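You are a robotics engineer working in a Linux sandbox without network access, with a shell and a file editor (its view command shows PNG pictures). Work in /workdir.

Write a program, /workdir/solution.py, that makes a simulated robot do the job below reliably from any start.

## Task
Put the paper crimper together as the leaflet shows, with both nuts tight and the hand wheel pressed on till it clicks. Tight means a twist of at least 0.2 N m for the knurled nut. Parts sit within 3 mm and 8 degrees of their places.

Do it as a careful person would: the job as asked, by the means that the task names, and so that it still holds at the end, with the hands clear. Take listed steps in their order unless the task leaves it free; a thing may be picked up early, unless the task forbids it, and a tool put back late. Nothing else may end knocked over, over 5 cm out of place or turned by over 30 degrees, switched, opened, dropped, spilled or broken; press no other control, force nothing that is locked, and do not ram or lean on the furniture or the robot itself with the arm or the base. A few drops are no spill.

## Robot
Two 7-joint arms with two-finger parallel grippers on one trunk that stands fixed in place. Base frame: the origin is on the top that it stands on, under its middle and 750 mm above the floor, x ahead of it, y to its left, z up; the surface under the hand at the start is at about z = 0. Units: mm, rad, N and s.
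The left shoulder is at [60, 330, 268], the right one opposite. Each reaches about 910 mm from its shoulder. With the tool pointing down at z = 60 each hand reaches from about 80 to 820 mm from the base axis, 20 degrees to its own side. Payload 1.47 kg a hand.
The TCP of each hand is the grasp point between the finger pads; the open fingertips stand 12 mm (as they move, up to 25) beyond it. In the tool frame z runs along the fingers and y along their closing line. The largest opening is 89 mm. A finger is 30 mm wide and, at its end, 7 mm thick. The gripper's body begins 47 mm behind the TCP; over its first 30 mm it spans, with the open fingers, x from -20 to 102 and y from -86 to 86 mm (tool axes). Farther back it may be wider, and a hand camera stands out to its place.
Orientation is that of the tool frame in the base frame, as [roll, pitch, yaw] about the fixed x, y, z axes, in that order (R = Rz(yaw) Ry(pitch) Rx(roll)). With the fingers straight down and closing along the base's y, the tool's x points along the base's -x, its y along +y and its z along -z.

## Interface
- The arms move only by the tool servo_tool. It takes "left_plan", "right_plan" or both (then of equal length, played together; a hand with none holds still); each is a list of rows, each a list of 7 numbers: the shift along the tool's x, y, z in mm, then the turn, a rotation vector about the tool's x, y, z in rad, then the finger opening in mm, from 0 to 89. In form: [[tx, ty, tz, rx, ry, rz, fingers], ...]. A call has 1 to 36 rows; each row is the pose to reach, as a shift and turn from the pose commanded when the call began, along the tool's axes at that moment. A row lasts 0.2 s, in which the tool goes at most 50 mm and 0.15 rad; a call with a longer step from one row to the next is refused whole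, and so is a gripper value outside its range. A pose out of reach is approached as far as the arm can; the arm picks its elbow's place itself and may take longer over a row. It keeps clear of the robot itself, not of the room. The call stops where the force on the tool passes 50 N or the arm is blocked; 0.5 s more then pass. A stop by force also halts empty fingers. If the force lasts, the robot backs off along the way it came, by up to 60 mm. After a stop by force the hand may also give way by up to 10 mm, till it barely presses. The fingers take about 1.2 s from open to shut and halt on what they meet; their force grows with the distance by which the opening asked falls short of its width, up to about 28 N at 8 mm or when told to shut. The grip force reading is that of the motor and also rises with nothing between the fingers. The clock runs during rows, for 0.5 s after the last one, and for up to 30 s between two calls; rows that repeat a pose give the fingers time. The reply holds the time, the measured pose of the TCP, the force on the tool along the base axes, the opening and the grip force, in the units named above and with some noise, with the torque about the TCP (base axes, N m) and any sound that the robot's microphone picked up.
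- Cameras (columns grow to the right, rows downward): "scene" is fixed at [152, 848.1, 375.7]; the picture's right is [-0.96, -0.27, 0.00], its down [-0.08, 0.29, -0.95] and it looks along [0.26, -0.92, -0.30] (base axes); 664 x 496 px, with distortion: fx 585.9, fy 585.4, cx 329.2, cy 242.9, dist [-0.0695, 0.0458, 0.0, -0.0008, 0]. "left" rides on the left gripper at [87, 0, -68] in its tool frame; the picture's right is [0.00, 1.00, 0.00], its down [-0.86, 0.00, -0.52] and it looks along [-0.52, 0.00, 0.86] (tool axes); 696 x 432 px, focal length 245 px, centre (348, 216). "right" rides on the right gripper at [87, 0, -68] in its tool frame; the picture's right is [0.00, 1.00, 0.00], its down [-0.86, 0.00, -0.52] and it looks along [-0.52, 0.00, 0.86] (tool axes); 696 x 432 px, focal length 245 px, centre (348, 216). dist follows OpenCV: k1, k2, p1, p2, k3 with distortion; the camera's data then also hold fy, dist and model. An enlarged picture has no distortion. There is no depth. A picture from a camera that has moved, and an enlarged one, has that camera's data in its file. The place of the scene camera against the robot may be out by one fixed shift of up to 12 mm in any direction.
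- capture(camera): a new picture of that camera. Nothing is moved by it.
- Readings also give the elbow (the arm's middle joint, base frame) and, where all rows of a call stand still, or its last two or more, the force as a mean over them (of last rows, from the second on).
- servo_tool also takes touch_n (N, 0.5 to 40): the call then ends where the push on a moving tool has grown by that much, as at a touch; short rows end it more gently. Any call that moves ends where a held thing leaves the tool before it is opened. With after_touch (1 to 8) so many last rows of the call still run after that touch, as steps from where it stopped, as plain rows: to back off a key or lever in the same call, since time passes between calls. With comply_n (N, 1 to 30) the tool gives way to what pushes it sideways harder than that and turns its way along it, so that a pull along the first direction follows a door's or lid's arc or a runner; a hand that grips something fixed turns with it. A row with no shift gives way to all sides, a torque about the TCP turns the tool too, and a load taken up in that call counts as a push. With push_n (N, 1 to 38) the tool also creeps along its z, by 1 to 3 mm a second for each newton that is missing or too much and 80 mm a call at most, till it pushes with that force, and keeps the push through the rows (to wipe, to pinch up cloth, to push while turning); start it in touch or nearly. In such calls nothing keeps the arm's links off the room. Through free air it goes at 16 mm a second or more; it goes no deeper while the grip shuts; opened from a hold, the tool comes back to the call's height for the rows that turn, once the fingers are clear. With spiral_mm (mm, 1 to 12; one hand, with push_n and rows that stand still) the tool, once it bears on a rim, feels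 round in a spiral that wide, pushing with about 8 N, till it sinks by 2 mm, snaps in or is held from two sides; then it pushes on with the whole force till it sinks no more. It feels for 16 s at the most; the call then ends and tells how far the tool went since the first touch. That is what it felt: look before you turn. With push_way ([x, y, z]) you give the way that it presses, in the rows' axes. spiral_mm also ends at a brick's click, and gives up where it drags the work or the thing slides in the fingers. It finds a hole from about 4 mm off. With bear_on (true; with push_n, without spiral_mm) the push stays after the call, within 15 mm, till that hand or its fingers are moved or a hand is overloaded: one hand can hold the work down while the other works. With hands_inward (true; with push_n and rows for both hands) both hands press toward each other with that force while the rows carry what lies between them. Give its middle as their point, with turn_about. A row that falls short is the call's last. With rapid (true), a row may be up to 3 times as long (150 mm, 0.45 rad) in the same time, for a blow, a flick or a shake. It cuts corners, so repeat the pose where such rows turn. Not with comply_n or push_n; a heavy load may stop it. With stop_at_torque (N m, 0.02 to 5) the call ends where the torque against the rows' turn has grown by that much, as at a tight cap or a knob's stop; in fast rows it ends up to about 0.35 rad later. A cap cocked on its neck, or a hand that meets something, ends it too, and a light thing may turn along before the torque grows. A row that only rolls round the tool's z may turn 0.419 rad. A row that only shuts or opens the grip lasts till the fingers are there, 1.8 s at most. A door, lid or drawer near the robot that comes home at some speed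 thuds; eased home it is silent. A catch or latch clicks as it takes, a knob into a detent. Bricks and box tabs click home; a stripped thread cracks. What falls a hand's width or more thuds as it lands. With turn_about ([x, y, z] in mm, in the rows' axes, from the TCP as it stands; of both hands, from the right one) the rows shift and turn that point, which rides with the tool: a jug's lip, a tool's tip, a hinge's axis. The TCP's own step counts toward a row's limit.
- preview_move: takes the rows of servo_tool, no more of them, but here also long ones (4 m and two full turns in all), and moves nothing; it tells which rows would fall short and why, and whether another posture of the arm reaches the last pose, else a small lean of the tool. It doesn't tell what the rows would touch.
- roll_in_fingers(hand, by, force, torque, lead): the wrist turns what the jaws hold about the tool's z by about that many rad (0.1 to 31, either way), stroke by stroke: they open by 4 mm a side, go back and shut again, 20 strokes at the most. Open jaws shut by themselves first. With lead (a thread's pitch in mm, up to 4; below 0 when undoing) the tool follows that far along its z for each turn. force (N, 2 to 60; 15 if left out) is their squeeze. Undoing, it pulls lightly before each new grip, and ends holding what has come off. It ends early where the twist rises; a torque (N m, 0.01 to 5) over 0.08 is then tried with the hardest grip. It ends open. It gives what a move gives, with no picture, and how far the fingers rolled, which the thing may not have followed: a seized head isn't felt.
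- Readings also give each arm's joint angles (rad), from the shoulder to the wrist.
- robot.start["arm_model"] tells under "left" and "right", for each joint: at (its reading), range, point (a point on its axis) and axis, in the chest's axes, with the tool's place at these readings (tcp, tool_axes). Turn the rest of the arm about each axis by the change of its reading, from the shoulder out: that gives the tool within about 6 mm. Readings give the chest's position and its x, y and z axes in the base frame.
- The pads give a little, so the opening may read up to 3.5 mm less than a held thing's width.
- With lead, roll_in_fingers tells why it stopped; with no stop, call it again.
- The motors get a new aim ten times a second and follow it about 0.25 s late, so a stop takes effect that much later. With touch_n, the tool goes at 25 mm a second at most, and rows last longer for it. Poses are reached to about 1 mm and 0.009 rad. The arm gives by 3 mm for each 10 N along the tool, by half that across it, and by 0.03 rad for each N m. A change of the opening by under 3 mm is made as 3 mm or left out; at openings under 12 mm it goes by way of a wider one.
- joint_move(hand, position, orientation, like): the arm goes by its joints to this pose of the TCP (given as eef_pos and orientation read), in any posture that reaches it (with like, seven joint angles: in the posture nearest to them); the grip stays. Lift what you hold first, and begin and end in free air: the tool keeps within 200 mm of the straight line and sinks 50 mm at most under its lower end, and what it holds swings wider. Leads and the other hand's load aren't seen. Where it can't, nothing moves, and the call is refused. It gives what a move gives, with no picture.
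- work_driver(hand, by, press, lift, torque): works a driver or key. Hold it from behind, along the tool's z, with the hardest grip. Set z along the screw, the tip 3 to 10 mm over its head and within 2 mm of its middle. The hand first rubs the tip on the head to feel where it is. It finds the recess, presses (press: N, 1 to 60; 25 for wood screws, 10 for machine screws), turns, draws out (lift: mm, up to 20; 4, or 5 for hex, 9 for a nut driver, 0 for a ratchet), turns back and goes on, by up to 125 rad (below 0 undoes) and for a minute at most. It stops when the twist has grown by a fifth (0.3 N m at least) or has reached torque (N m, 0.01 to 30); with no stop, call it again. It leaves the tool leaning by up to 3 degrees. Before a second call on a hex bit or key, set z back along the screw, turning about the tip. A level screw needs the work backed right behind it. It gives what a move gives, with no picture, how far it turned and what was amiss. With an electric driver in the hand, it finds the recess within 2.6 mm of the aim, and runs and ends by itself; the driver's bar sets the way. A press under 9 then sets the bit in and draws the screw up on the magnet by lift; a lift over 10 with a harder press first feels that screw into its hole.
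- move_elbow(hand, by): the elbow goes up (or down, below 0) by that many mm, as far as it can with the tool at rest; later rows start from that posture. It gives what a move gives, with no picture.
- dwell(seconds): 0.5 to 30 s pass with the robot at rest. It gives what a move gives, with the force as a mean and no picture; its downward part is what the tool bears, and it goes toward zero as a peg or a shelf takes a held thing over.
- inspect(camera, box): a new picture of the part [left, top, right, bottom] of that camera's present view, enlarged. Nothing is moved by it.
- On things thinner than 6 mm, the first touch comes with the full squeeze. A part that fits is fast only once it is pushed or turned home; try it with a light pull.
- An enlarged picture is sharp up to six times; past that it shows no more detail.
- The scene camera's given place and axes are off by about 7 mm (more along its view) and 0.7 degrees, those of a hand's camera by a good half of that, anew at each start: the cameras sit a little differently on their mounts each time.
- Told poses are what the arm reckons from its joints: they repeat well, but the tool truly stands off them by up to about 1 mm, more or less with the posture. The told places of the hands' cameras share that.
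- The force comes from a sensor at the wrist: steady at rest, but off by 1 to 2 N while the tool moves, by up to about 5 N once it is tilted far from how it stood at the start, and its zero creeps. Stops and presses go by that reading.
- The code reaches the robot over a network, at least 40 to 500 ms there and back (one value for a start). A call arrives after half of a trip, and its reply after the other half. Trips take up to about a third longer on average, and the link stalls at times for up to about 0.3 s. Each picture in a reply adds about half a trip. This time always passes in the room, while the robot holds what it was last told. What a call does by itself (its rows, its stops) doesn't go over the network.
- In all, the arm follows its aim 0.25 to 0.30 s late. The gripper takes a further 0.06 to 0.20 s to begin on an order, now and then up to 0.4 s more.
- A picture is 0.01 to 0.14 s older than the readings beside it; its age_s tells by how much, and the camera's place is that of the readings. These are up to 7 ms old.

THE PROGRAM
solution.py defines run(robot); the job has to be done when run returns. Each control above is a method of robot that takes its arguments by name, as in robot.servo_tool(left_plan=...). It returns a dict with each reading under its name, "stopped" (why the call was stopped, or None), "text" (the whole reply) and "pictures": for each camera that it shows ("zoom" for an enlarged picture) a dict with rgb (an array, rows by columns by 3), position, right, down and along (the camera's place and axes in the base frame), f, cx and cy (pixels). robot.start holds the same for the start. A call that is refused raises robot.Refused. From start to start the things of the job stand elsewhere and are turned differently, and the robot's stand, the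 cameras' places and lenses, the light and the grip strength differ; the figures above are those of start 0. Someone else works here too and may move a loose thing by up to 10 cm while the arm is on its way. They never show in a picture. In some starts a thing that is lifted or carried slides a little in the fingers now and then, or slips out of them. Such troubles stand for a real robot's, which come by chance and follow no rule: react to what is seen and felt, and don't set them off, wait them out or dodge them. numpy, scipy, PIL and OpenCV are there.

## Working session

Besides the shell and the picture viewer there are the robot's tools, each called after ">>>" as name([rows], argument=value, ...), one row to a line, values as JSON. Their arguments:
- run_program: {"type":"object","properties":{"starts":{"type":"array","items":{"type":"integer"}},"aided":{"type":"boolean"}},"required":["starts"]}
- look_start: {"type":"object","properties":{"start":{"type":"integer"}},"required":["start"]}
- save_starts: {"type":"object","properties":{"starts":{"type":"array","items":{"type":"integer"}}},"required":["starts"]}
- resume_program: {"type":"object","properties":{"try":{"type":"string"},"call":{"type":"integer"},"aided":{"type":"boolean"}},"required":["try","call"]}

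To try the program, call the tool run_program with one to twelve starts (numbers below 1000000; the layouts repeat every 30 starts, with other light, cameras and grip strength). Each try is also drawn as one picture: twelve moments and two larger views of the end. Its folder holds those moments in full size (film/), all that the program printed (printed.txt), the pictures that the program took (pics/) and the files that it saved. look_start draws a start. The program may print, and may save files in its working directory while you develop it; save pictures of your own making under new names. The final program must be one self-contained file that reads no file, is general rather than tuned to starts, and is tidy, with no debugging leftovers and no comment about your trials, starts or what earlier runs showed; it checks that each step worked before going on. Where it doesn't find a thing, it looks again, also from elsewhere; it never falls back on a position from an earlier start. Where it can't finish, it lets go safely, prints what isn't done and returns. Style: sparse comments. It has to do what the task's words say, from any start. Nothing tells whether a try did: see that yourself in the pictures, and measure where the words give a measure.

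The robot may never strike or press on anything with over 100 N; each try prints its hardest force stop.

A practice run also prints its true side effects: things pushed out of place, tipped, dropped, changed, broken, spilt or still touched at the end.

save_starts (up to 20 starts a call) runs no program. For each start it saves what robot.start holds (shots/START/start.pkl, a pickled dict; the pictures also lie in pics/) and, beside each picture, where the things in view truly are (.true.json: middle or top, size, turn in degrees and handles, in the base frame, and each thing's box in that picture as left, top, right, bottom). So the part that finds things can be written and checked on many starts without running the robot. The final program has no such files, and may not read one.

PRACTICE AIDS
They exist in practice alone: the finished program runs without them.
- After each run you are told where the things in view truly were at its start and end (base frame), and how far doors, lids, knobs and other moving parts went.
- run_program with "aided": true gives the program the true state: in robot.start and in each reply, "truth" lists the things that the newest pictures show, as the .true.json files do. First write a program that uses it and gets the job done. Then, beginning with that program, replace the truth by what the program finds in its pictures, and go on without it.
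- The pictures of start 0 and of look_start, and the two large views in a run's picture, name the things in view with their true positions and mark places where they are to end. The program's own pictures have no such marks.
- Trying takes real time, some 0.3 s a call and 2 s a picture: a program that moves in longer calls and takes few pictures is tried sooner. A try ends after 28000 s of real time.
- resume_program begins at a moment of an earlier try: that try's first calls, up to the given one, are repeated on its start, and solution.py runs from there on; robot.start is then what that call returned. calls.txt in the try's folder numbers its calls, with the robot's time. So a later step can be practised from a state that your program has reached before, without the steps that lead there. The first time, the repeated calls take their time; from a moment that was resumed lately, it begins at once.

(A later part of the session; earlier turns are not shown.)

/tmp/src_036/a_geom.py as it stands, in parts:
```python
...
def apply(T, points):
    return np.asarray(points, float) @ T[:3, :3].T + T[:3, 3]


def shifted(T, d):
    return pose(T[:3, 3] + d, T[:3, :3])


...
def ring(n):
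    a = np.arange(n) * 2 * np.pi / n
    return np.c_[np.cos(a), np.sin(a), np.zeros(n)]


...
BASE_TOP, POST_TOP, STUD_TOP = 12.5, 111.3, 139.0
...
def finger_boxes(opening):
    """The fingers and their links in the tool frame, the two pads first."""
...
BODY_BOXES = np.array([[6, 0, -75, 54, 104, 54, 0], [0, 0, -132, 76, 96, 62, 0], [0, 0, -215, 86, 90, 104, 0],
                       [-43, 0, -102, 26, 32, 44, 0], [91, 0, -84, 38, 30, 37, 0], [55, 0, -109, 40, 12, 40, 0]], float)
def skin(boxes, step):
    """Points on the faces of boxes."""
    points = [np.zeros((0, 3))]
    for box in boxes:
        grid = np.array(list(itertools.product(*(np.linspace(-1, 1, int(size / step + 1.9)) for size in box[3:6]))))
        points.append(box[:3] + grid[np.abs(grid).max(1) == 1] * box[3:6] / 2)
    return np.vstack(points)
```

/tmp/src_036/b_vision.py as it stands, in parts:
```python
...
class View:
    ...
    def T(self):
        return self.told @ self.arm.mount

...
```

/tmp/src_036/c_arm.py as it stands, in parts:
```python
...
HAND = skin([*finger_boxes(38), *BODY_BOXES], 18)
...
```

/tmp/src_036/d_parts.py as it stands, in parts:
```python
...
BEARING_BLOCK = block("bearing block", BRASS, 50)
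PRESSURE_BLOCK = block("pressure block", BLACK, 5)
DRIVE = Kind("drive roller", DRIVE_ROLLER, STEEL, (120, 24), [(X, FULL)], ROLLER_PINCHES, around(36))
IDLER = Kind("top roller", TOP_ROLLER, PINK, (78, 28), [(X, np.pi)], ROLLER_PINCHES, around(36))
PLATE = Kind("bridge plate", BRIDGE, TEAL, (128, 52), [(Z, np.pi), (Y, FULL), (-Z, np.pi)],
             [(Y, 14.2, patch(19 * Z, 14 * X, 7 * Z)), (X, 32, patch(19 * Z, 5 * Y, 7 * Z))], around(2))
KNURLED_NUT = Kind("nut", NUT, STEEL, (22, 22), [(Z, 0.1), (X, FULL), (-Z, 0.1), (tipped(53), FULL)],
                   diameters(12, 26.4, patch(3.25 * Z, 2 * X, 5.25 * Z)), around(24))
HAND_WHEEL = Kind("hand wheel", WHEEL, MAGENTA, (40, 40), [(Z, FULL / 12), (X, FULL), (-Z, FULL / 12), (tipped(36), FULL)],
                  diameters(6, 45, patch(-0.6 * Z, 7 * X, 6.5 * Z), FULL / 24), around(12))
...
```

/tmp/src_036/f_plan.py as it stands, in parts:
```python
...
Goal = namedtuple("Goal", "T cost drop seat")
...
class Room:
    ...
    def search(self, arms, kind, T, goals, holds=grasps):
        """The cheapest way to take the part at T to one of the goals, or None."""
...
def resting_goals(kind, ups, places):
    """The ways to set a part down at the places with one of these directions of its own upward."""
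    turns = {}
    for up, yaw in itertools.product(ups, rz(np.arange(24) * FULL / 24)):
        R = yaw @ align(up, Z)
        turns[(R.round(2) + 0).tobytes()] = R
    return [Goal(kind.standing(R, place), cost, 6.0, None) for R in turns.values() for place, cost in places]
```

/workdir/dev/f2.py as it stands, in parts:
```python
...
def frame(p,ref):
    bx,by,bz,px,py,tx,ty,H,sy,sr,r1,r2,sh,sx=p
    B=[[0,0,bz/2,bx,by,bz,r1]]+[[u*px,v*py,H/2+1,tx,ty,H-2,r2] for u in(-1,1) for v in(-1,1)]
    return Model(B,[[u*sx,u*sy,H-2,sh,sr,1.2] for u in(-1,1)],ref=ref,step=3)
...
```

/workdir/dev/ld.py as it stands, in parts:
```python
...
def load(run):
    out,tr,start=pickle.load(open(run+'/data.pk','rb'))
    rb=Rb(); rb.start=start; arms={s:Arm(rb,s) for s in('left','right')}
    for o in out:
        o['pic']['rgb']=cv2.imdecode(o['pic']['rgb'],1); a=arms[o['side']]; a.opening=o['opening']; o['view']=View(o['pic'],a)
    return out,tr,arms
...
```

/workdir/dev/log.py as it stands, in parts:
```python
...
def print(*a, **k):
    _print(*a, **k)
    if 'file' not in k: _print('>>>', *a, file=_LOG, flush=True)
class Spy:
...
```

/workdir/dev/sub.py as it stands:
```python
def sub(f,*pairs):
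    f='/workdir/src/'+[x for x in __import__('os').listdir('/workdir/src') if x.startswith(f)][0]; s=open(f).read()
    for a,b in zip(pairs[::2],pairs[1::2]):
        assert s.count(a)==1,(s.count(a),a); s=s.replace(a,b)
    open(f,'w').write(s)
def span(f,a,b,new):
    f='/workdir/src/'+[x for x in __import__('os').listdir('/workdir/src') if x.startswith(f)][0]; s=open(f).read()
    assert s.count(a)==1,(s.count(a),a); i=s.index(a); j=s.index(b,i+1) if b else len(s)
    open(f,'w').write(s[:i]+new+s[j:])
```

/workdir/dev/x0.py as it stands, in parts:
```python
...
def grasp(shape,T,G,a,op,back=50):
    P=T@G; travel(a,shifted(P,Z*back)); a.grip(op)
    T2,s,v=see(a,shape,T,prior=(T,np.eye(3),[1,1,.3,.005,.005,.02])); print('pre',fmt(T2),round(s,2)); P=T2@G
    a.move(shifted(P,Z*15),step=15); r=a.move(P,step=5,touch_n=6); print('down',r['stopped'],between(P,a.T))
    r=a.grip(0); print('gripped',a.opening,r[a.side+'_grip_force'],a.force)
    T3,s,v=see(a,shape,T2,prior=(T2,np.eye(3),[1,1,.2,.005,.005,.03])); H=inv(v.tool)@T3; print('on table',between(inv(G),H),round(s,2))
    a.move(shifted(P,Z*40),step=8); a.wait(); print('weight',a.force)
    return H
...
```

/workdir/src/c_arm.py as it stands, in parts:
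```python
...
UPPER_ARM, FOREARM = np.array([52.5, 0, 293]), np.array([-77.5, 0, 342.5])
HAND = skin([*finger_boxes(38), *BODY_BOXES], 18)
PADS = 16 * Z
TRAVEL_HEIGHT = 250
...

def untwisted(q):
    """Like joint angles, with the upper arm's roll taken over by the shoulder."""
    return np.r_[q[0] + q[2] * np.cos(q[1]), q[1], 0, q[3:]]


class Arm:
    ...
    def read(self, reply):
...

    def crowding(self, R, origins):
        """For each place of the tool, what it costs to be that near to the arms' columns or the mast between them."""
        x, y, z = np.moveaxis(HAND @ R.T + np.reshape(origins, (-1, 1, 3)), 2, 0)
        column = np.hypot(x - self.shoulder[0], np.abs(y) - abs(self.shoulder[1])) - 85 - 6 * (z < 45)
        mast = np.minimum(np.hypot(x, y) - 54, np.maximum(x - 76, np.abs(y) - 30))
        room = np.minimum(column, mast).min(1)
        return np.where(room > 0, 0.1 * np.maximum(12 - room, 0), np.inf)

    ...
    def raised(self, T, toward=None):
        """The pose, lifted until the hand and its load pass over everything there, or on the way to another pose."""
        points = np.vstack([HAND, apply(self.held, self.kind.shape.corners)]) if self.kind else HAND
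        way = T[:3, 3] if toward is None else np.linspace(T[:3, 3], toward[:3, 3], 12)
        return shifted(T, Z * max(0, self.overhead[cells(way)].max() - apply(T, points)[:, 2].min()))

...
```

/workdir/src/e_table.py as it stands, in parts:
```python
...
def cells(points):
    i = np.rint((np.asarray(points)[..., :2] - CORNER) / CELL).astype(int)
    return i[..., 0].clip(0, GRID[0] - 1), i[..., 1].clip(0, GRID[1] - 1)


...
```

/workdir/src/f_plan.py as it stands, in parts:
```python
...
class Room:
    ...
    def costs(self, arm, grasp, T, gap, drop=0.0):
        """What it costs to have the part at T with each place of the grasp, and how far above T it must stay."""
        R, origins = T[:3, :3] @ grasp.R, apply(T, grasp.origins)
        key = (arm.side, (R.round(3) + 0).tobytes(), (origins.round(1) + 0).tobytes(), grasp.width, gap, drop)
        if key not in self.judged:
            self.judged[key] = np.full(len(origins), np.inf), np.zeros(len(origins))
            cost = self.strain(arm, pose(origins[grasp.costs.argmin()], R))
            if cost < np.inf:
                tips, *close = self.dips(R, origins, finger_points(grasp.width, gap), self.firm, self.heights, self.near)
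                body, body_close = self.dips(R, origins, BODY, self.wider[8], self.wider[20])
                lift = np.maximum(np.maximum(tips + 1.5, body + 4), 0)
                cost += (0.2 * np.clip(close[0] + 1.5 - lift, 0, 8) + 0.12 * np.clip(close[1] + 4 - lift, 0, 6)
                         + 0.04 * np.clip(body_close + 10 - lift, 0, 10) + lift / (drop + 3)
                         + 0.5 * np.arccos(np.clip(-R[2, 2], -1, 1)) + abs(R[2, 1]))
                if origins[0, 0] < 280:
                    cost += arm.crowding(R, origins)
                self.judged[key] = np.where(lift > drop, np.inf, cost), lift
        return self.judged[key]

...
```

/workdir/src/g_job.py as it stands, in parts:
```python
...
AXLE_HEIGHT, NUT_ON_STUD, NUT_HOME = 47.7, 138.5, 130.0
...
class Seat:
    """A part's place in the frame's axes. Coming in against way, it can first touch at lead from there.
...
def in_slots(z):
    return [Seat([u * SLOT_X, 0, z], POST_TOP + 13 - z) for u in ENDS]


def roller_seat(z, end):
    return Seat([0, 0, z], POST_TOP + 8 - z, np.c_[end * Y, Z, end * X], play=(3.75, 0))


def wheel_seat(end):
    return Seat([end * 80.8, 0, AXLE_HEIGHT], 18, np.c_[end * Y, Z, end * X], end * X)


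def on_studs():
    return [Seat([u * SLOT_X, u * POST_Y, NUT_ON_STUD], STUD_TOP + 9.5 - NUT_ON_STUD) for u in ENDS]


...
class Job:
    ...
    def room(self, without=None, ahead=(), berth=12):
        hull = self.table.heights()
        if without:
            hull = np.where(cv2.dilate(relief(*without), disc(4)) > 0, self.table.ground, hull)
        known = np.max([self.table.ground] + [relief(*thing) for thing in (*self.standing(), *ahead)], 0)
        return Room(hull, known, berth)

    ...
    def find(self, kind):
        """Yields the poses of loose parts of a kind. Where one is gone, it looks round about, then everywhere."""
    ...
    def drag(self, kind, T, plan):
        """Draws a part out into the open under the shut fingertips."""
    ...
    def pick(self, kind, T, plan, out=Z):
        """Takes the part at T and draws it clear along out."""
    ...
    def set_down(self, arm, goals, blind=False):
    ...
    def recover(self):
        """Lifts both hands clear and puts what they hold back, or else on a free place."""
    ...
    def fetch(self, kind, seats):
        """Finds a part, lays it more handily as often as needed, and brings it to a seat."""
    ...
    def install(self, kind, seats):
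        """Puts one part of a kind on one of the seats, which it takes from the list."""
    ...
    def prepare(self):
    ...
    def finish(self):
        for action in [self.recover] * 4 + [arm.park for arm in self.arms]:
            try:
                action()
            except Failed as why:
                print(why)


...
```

```bash
cd /workdir && python - <<'E'
exec(open('dev/sub.py').read())
sub('c','''HAND = skin([*finger_boxes(38), *BODY_BOXES], 18)
''','')
sub('c','''def untwisted(q):''','''@cache
def hand_points(opening=38):
    return skin([*finger_boxes(opening), *BODY_BOXES], 18)


def untwisted(q):''')
sub('c','def crowding(self, R, origins):','def crowding(self, R, origins, opening=38):')
sub('c','np.moveaxis(HAND @ R.T','np.moveaxis(hand_points(opening) @ R.T')
sub('c','points = np.vstack([HAND, apply(self.held, self.kind.shape.corners)]) if self.kind else HAND','points = np.vstack([hand_points(), *([apply(self.held, self.kind.shape.corners)] if self.kind else [])])')
sub('f','cost += arm.crowding(R, origins)','cost += arm.crowding(R, origins, grasp.width + gap)')
E
grep -n 'HAND\b' src/*.py; python dev/n1.py | tail -1
```

```text
(np.float64(8.244616206550202), 'left', 0, np.float64(13.0), True, array([ 0.5,  0.5, -0.7]), 45, array([ 68.1, -90.5,   9.5]), array([-0.,  0., -1.])) 8.129724502563477
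```

```bash
cd /workdir && sed -n 716,723p runs/036_start87/calls.txt && python - <<'E'
import pickle
s=pickle.load(open('shots/0/start.pkl','rb'))
import numpy as np
m={k:{a:np.array(b).tolist() for a,b in v.items()} for k,v in s['arm_model'].items() if k in('left','right')}
open('dev/res_base.py','w').write(f'''

_MODEL = {m!r}
def resume(robot, done, todo, end=1, taken=()):
    robot = Spy(robot); robot.start = dict(robot.start); robot.start.setdefault('arm_model', _MODEL)
    job = Job(robot)
    seats = {{BEARING_BLOCK: in_slots(27), DRIVE: [roller_seat(AXLE_HEIGHT, end)], IDLER: [roller_seat(77, 1)],
             PRESSURE_BLOCK: in_slots(97.5), PLATE: [Seat(Z * POST_TOP, STUD_TOP - POST_TOP)],
             KNURLED_NUT: on_studs(), HAND_WHEEL: [wheel_seat(end)]}}
    for kind, i in done:
        seat = seats[kind].pop(i); job.built.append((kind, seat))
        if kind is KNURLED_NUT: seat.T[2, 3] = NUT_HOME
    try:
        job.prepare()
        for kind in todo: job.install(kind, seats[kind])
        print('done')
    except Hopeless as why: print('Stopped', why)
    job.finish()
UP_TO_PLATE = [(BEARING_BLOCK, 0)] * 2 + [(DRIVE, 0), (IDLER, 0)] + [(PRESSURE_BLOCK, 0)] * 2 + [(PLATE, 0)]
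''')
open('/tmp/x.py','w').write('''
def run(robot): resume(robot, UP_TO_PLATE + [(KNURLED_NUT, 1)], [KNURLED_NUT])
''')
E
dev/mk dev/res_base.py /tmp/x.py
```

```text
716 1224.3 s capture
717 1224.5 s inspect
718 1229.1 s joint_move
719 1229.3 s capture
720 1229.5 s inspect
721 1232.1 s joint_move
722 1232.2 s capture
723 1232.5 s inspect
```

>>> resume_program(try="036_start87", call=721)

```text
start 87: the simulator could not run this start; take another
```

>>> resume_program(try="runs/036_start87", call=586)

```text
start 87: the program ran to its end; ended at 1140 s after 75 calls; force stops 0; side effects: none; picture: runs/038_start87/film.png
truly, at the start (base frame, mm): crimper frame middle [210.0, -33.0, 70.0], turned 179.0 degrees; bearing block middle [377.0, -135.0, 22.0], turned -9.0 degrees; pressure block middle [404.0, -427.0, 10.0], turned -15.0 degrees; bearing block middle [321.0, -408.0, 22.0], turned -90.0 degrees; pressure block middle [368.0, -261.0, 22.0], turned 140.0 degrees; drive roller middle [205.0, 277.0, 23.0], turned -174.0 degrees; top roller middle [294.0, 298.0, 23.0], turned -174.0 degrees; bridge plate middle [259.0, -331.0, 23.0], turned 92.0 degrees; knurled nut middle [305.0, -201.0, 19.0], turned -1.0 degrees; knurled nut middle [193.0, -359.0, 19.0], turned -23.0 degrees; hand wheel middle [243.0, 131.0, 22.0], turned 64.0 degrees; rose bouquet middle [427.0, -811.0, 145.0], turned -90.0 degrees; sixty second key middle [207.0, -589.0, 99.0], slid to -0.0 (shut 0.0, open 2.0); thirty second key middle [207.0, -559.0, 99.0], slid to -0.0 (shut 0.0, open 2.0); nail lamp middle [249.0, -564.0, 50.0], turned -90.0 degrees; narrow three-petal cone middle [429.0, 14.0, 27.0], its own corners [[403.0, 43.0, 2.0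], [417.0, -24.0, 2.0], [454.0, -14.0, 2.0], [460.0, 41.0, 1.0]], 67% lying open
truly, at the end (base frame, mm): crimper frame middle [210.0, -33.0, 70.0], turned 179.0 degrees; bearing block middle [160.0, -33.0, 27.0], turned -1.0 degrees; bearing block middle [260.0, -34.0, 27.0], turned -1.0 degrees; drive roller middle [220.0, -33.0, 48.0], turned 89.0 degrees; top roller middle [208.0, -34.0, 76.0], turned 89.0 degrees; bridge plate middle [209.0, -32.0, 125.0], turned 179.0 degrees; knurled nut middle [260.0, -17.0, 130.0], turned -33.0 degrees; knurled nut middle [301.0, -105.0, 10.0], turned 112.0 degrees; hand wheel middle [243.0, 131.0, 22.0], turned 64.0 degrees; rose bouquet middle [427.0, -811.0, 145.0], turned -90.0 degrees; bird house ornament middle [509.0, -607.0, 138.0], turned -144.0 degrees; sixty second key middle [207.0, -589.0, 99.0], slid to -0.0 (shut 0.0, open 2.0); thirty second key middle [207.0, -559.0, 99.0], slid to -0.0 (shut 0.0, open 2.0); faceted vase middle [428.0, -812.0, 86.0], turned -90.0 degrees; oval sign middle [500.0, -595.0, 91.0], turned -144.0 degrees; nail lamp middle [249.0, -564.0, 50.0], turned -90.0 degrees
truly, parts that move: sixty second key slides from 0 (shut) to 2 (open) mm: -0 at the start, -0 to -0 on the way, -0 at the end; thirty second key slides from 0 (shut) to 2 (open) mm: -0 at the start, -0 to -0 on the way, -0 at the end; glue nozzle turns from 0 (shut) to 120 (open) degrees: 120 at the start, 120 to 120 on the way, 120 at the end
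frame: the frame was not found
frame: the frame was not found
frame: the frame was not found
Stopped the frame was not found
```

```bash
cd /workdir; ls runs | tail -3; sed -n 583,589p runs/036_start87/calls.txt
```

```text
036_start96
037_start87
038_start87
583 1023.4 s capture
584 1023.7 s inspect
585 1025.5 s joint_move
586 1025.6 s capture
587 1025.8 s inspect
588 1030.4 s joint_move
589 1030.6 s capture
```

```bash
cd /workdir && cat > /tmp/x.py <<'E'

def run(robot):
    job = Job(Spy(robot)); job.prepare()
    def dragto(kind, ways):
        T = next(job.find(kind)); room = job.room((kind.shape, T))
        corners = apply(T, kind.shape.corners)
        goals = []
        for w in ways(T):
            swept = corners + np.linspace(0 * X, w, 10)[:, None]
            if (room.firm[cells(swept)] < swept[..., 2] + 3).all(): goals.append(Goal(shifted(T, w), 0, 0.0, None))
        plan = room.search(job.arms, kind, T, goals, touches)
        if not plan: return print('no drag plan', kind.name)
        job.drag(kind, T, plan)
        T2 = next(job.find(kind)); print(kind.name, plan.arm.side, (T @ plan.tool)[:3, 2], 'from', T[:3, 3], 'wanted', plan.goal.T[:3, 3], 'got', T2[:3, 3], T[2, :3], T2[2, :3])
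    for kind in (KNURLED_NUT, BEARING_BLOCK, HAND_WHEEL):
        try: dragto(kind, lambda T: ring(8) * 30)
        except (Failed, StopIteration) as e: print('failed', kind.name, e); job.recover()
    kind = KNURLED_NUT; side = 1 if job.frame[1, 3] < 0 else -1
    for _ in range(3):
        try:
            job.recover()
            T = next(job.find(kind)); room = job.room((kind.shape, T))
            plan = room.search(job.arms, kind, T, resting_goals(kind, [Z], [(np.array([45, side * 100, 0]), 0)]))
            job.pick(kind, T, plan); job.set_down(plan.arm, [plan.goal]); break
        except Failed as e: print('failed', e)
    for _ in range(3):
        try: dragto(kind, lambda T: [np.array([22, side * 68, T[2, 3]]) - T[:3, 3]]); break
        except Failed as e: print('failed', e); job.recover()
    for _ in range(4):
        try: job.recover(); job.fetch(kind, on_studs()); print('fetched'); break
        except Failed as e: print('failed', e)
        except Hopeless as e: print(e); break
    job.finish()
E
dev/mk /tmp/x.py
```

```text
(no output)
```

>>> run_program(starts=[83,93])

```text
start 83: the program ran to its end; ended at 420 s after 220 calls; force stops 0; side effects: none; picture: runs/039_start83/film.png
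truly, at the start (base frame, mm): crimper frame middle [218.0, 4.0, 70.0], turned -18.0 degrees; bearing block middle [353.0, -286.0, 22.0], turned -82.0 degrees; pressure block middle [396.0, -331.0, 13.0], turned -88.0 degrees; bearing block middle [337.0, -148.0, 22.0], turned 8.0 degrees; pressure block middle [302.0, -289.0, 22.0], turned -119.0 degrees; drive roller middle [216.0, 291.0, 23.0], turned 175.0 degrees; top roller middle [307.0, 294.0, 23.0], turned 175.0 degrees; bridge plate middle [206.0, -280.0, 23.0], turned 78.0 degrees; knurled nut middle [297.0, -393.0, 19.0], turned 89.0 degrees; knurled nut middle [360.0, -404.0, 19.0], turned -45.0 degrees; hand wheel middle [193.0, 174.0, 22.0], turned 73.0 degrees; glue nozzle middle [480.0, -345.0, 169.0], turned to 120.0 degrees (shut 0.0, open 120.0); glue bottle collar middle [480.0, -345.0, 150.0], turned -128.0 degrees; glue bottle middle [480.0, -345.0, 78.0], turned -128.0 degrees; parts board middle [276.0, -260.0, 5.0], turned -97.0 degrees; narrow three-petal cone middle [429.0, 14.0, 27.0], its own corners [[403.0, 43.0, 2.0], [417.0, -24.0, 2.0], [454.0, -14.0, 2.0], [460.0, 41.0, 1.0]], 67% lying open
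truly, at the end (base frame, mm): crimper frame middle [218.0, 4.0, 70.0], turned -18.0 degrees; bearing block middle [353.0, -285.0, 22.0], turned -82.0 degrees; pressure block middle [396.0, -331.0, 13.0], turned -88.0 degrees; bearing block middle [317.0, -127.0, 22.0], turned 8.0 degrees; pressure block middle [302.0, -289.0, 22.0], turned -119.0 degrees; drive roller middle [216.0, 291.0, 23.0], turned 175.0 degrees; top roller middle [307.0, 294.0, 23.0], turned 175.0 degrees; bridge plate middle [206.0, -280.0, 23.0], turned 78.0 degrees; knurled nut middle [165.0, 3.0, 137.0], turned 132.0 degrees; knurled nut middle [360.0, -404.0, 19.0], turned -45.0 degrees; hand wheel middle [258.0, 178.0, 22.0], turned 73.0 degrees; rose bouquet middle [427.0, -811.0, 145.0], turned -90.0 degrees; bird house ornament middle [509.0, -607.0, 138.0], turned -144.0 degrees; sixty second key middle [207.0, -589.0, 99.0], slid to -0.0 (shut 0.0, open 2.0); thirty second key middle [207.0, -559.0, 99.0], slid to -0.0 (shut 0.0, open 2.0); small banana bunch middle [637.0, -790.0, 231.0], turned 6.0 degrees
truly, parts that move: glue nozzle turns from 0 (shut) to 120 (open) degrees: 120 at the start, 120 to 120 on the way, 120 at the end; sixty second key slides from 0 (shut) to 2 (open) mm: -0 at the start, -0 to -0 on the way, -0 at the end; thirty second key slides from 0 (shut) to 2 (open) mm: -0 at the start, -0 to -0 on the way, -0 at the end
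nut right [-0.3  0.  -1. ] from [ 297.  -393.8   18.5] wanted [ 297.  -363.8   18.5] got [ 294.8 -383.2   21.3] [-0. -0.  1.] [-0.8  0.   0.6]
bearing block right [-0. -0. -1.] from [ 337.3 -147.7   22. ] wanted [ 316.1 -126.4   22. ] got [ 316.8 -127.2   22. ] [ 0. -0.  1.] [-0.  0.  1.]
hand wheel left [-0.5  0.  -0.9] from [193.  173.   24.5] wanted [214.2 151.8  24.5] got [257.9 177.1  24.5] [-0.  0.  1.] [ 0. -0.  1.]
nut left [ 0.5  0.5 -0.7] from [ 43.2 -99.5   9.5] wanted [ 22.  -68.    9.5] got [ 22.6 -69.4   9.5] [-0. -0.  1.] [-0. -0.  1.]
fetched

start 93: the program ran to its end; ended at 361 s after 206 calls; force stops 0; side effects: none; picture: runs/039_start93/film.png
truly, at the start (base frame, mm): crimper frame middle [280.0, 13.0, 70.0], turned 103.0 degrees; bearing block middle [352.0, -169.0, 22.0], turned -166.0 degrees; pressure block middle [195.0, -364.0, 22.0], turned 24.0 degrees; bearing block middle [360.0, -391.0, 22.0], turned -48.0 degrees; pressure block middle [261.0, -421.0, 22.0], turned -7.0 degrees; drive roller middle [212.0, 323.0, 23.0], turned -177.0 degrees; top roller middle [301.0, 338.0, 23.0], turned -177.0 degrees; bridge plate middle [190.0, -259.0, 23.0], turned -89.0 degrees; knurled nut middle [349.0, -231.0, 19.0], turned 30.0 degrees; knurled nut middle [360.0, -280.0, 19.0], turned -15.0 degrees; hand wheel middle [348.0, 221.0, 22.0], turned -25.0 degrees; glue nozzle middle [480.0, -345.0, 169.0], turned to 120.0 degrees (shut 0.0, open 120.0); glue bottle collar middle [480.0, -345.0, 150.0], turned -128.0 degrees; glue bottle middle [480.0, -345.0, 78.0], turned -128.0 degrees; paper bud middle [520.0, -169.0, 4.0], its own corners [[504.0, -158.0, 5.0], [502.0, -172.0, 5.0], [535.0, -175.0, 2.0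], [536.0, -171.0, 2.0]], 100% lying open; narrow three-petal cone middle [429.0, 14.0, 27.0], its own corners [[403.0, 43.0, 2.0], [417.0, -24.0, 2.0], [454.0, -14.0, 2.0], [460.0, 41.0, 1.0]], 67% lying open
truly, at the end (base frame, mm): crimper frame middle [280.0, 13.0, 70.0], turned 103.0 degrees; bearing block middle [295.0, -200.0, 22.0], turned -168.0 degrees; pressure block middle [195.0, -364.0, 22.0], turned 24.0 degrees; bearing block middle [360.0, -391.0, 22.0], turned -48.0 degrees; pressure block middle [261.0, -421.0, 22.0], turned -7.0 degrees; drive roller middle [212.0, 323.0, 23.0], turned -177.0 degrees; top roller middle [301.0, 338.0, 23.0], turned -177.0 degrees; bridge plate middle [190.0, -259.0, 23.0], turned -89.0 degrees; knurled nut middle [252.0, 57.0, 137.0], turned -145.0 degrees; knurled nut middle [360.0, -280.0, 19.0], turned -15.0 degrees; hand wheel middle [349.0, 250.0, 22.0], turned -25.0 degrees; rose bouquet middle [427.0, -811.0, 145.0], turned -90.0 degrees; bird house ornament middle [509.0, -607.0, 138.0], turned -144.0 degrees; sixty second key middle [207.0, -589.0, 99.0], slid to -0.0 (shut 0.0, open 2.0); thirty second key middle [207.0, -559.0, 99.0], slid to -0.0 (shut 0.0, open 2.0); small banana bunch middle [637.0, -790.0, 231.0], turned 6.0 degrees
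truly, parts that move: glue nozzle turns from 0 (shut) to 120 (open) degrees: 120 at the start, 120 to 120 on the way, 120 at the end; thirty second key slides from 0 (shut) to 2 (open) mm: -0 at the start, -0 to -0 on the way, -0 at the end; sixty second key slides from 0 (shut) to 2 (open) mm: -0 at the start, -0 to -0 on the way, -0 at the end; pink gift box left front ear turns from 90 (shut) to 0 (open) degrees: -0 at the start, -0 to -0 on the way, -0 at the end; pink gift box left side turns from 90 (shut) to 0 (open) degrees: 0 at the start, 0 to 0 on the way, 0 at the end; pink gift box left back ear turns from 90 (shut) to 0 (open) degrees: 0 at the start, 0 to 0 on the way, 0 at the end
nut right [-0. -0. -1.] from [ 349.9 -230.7   18.5] wanted [ 379.9 -230.7   18.5] got [ 377.  -231.3   13. ] [-0.  0.  1.] [-0.8  0.   0.5]
failed bearing block it is no longer where it was
hand wheel left [-0.  0. -1.] from [348.2 220.2  24.5] wanted [348.2 250.2  24.5] got [348.9 249.9  24.5] [0. 0. 1.] [-0. -0.  1.]
nut left [ 0.5  0.5 -0.7] from [ 45.9 -98.5   9.5] wanted [ 22.  -68.    9.5] got [ 23.5 -69.6   9.5] [-0. -0.  1.] [-0. -0.  1.]
fetched
```

```bash
cd /workdir && dev/mk && awk 'length>120{print FILENAME":"FNR": "length}' src/*.py
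```

```text
src/c_arm.py:130: 122
src/c_arm.py:170: 125
src/c_arm.py:196: 128
src/d_parts.py:68: 123
src/e_table.py:56: 125
src/f_plan.py:108: 121
```

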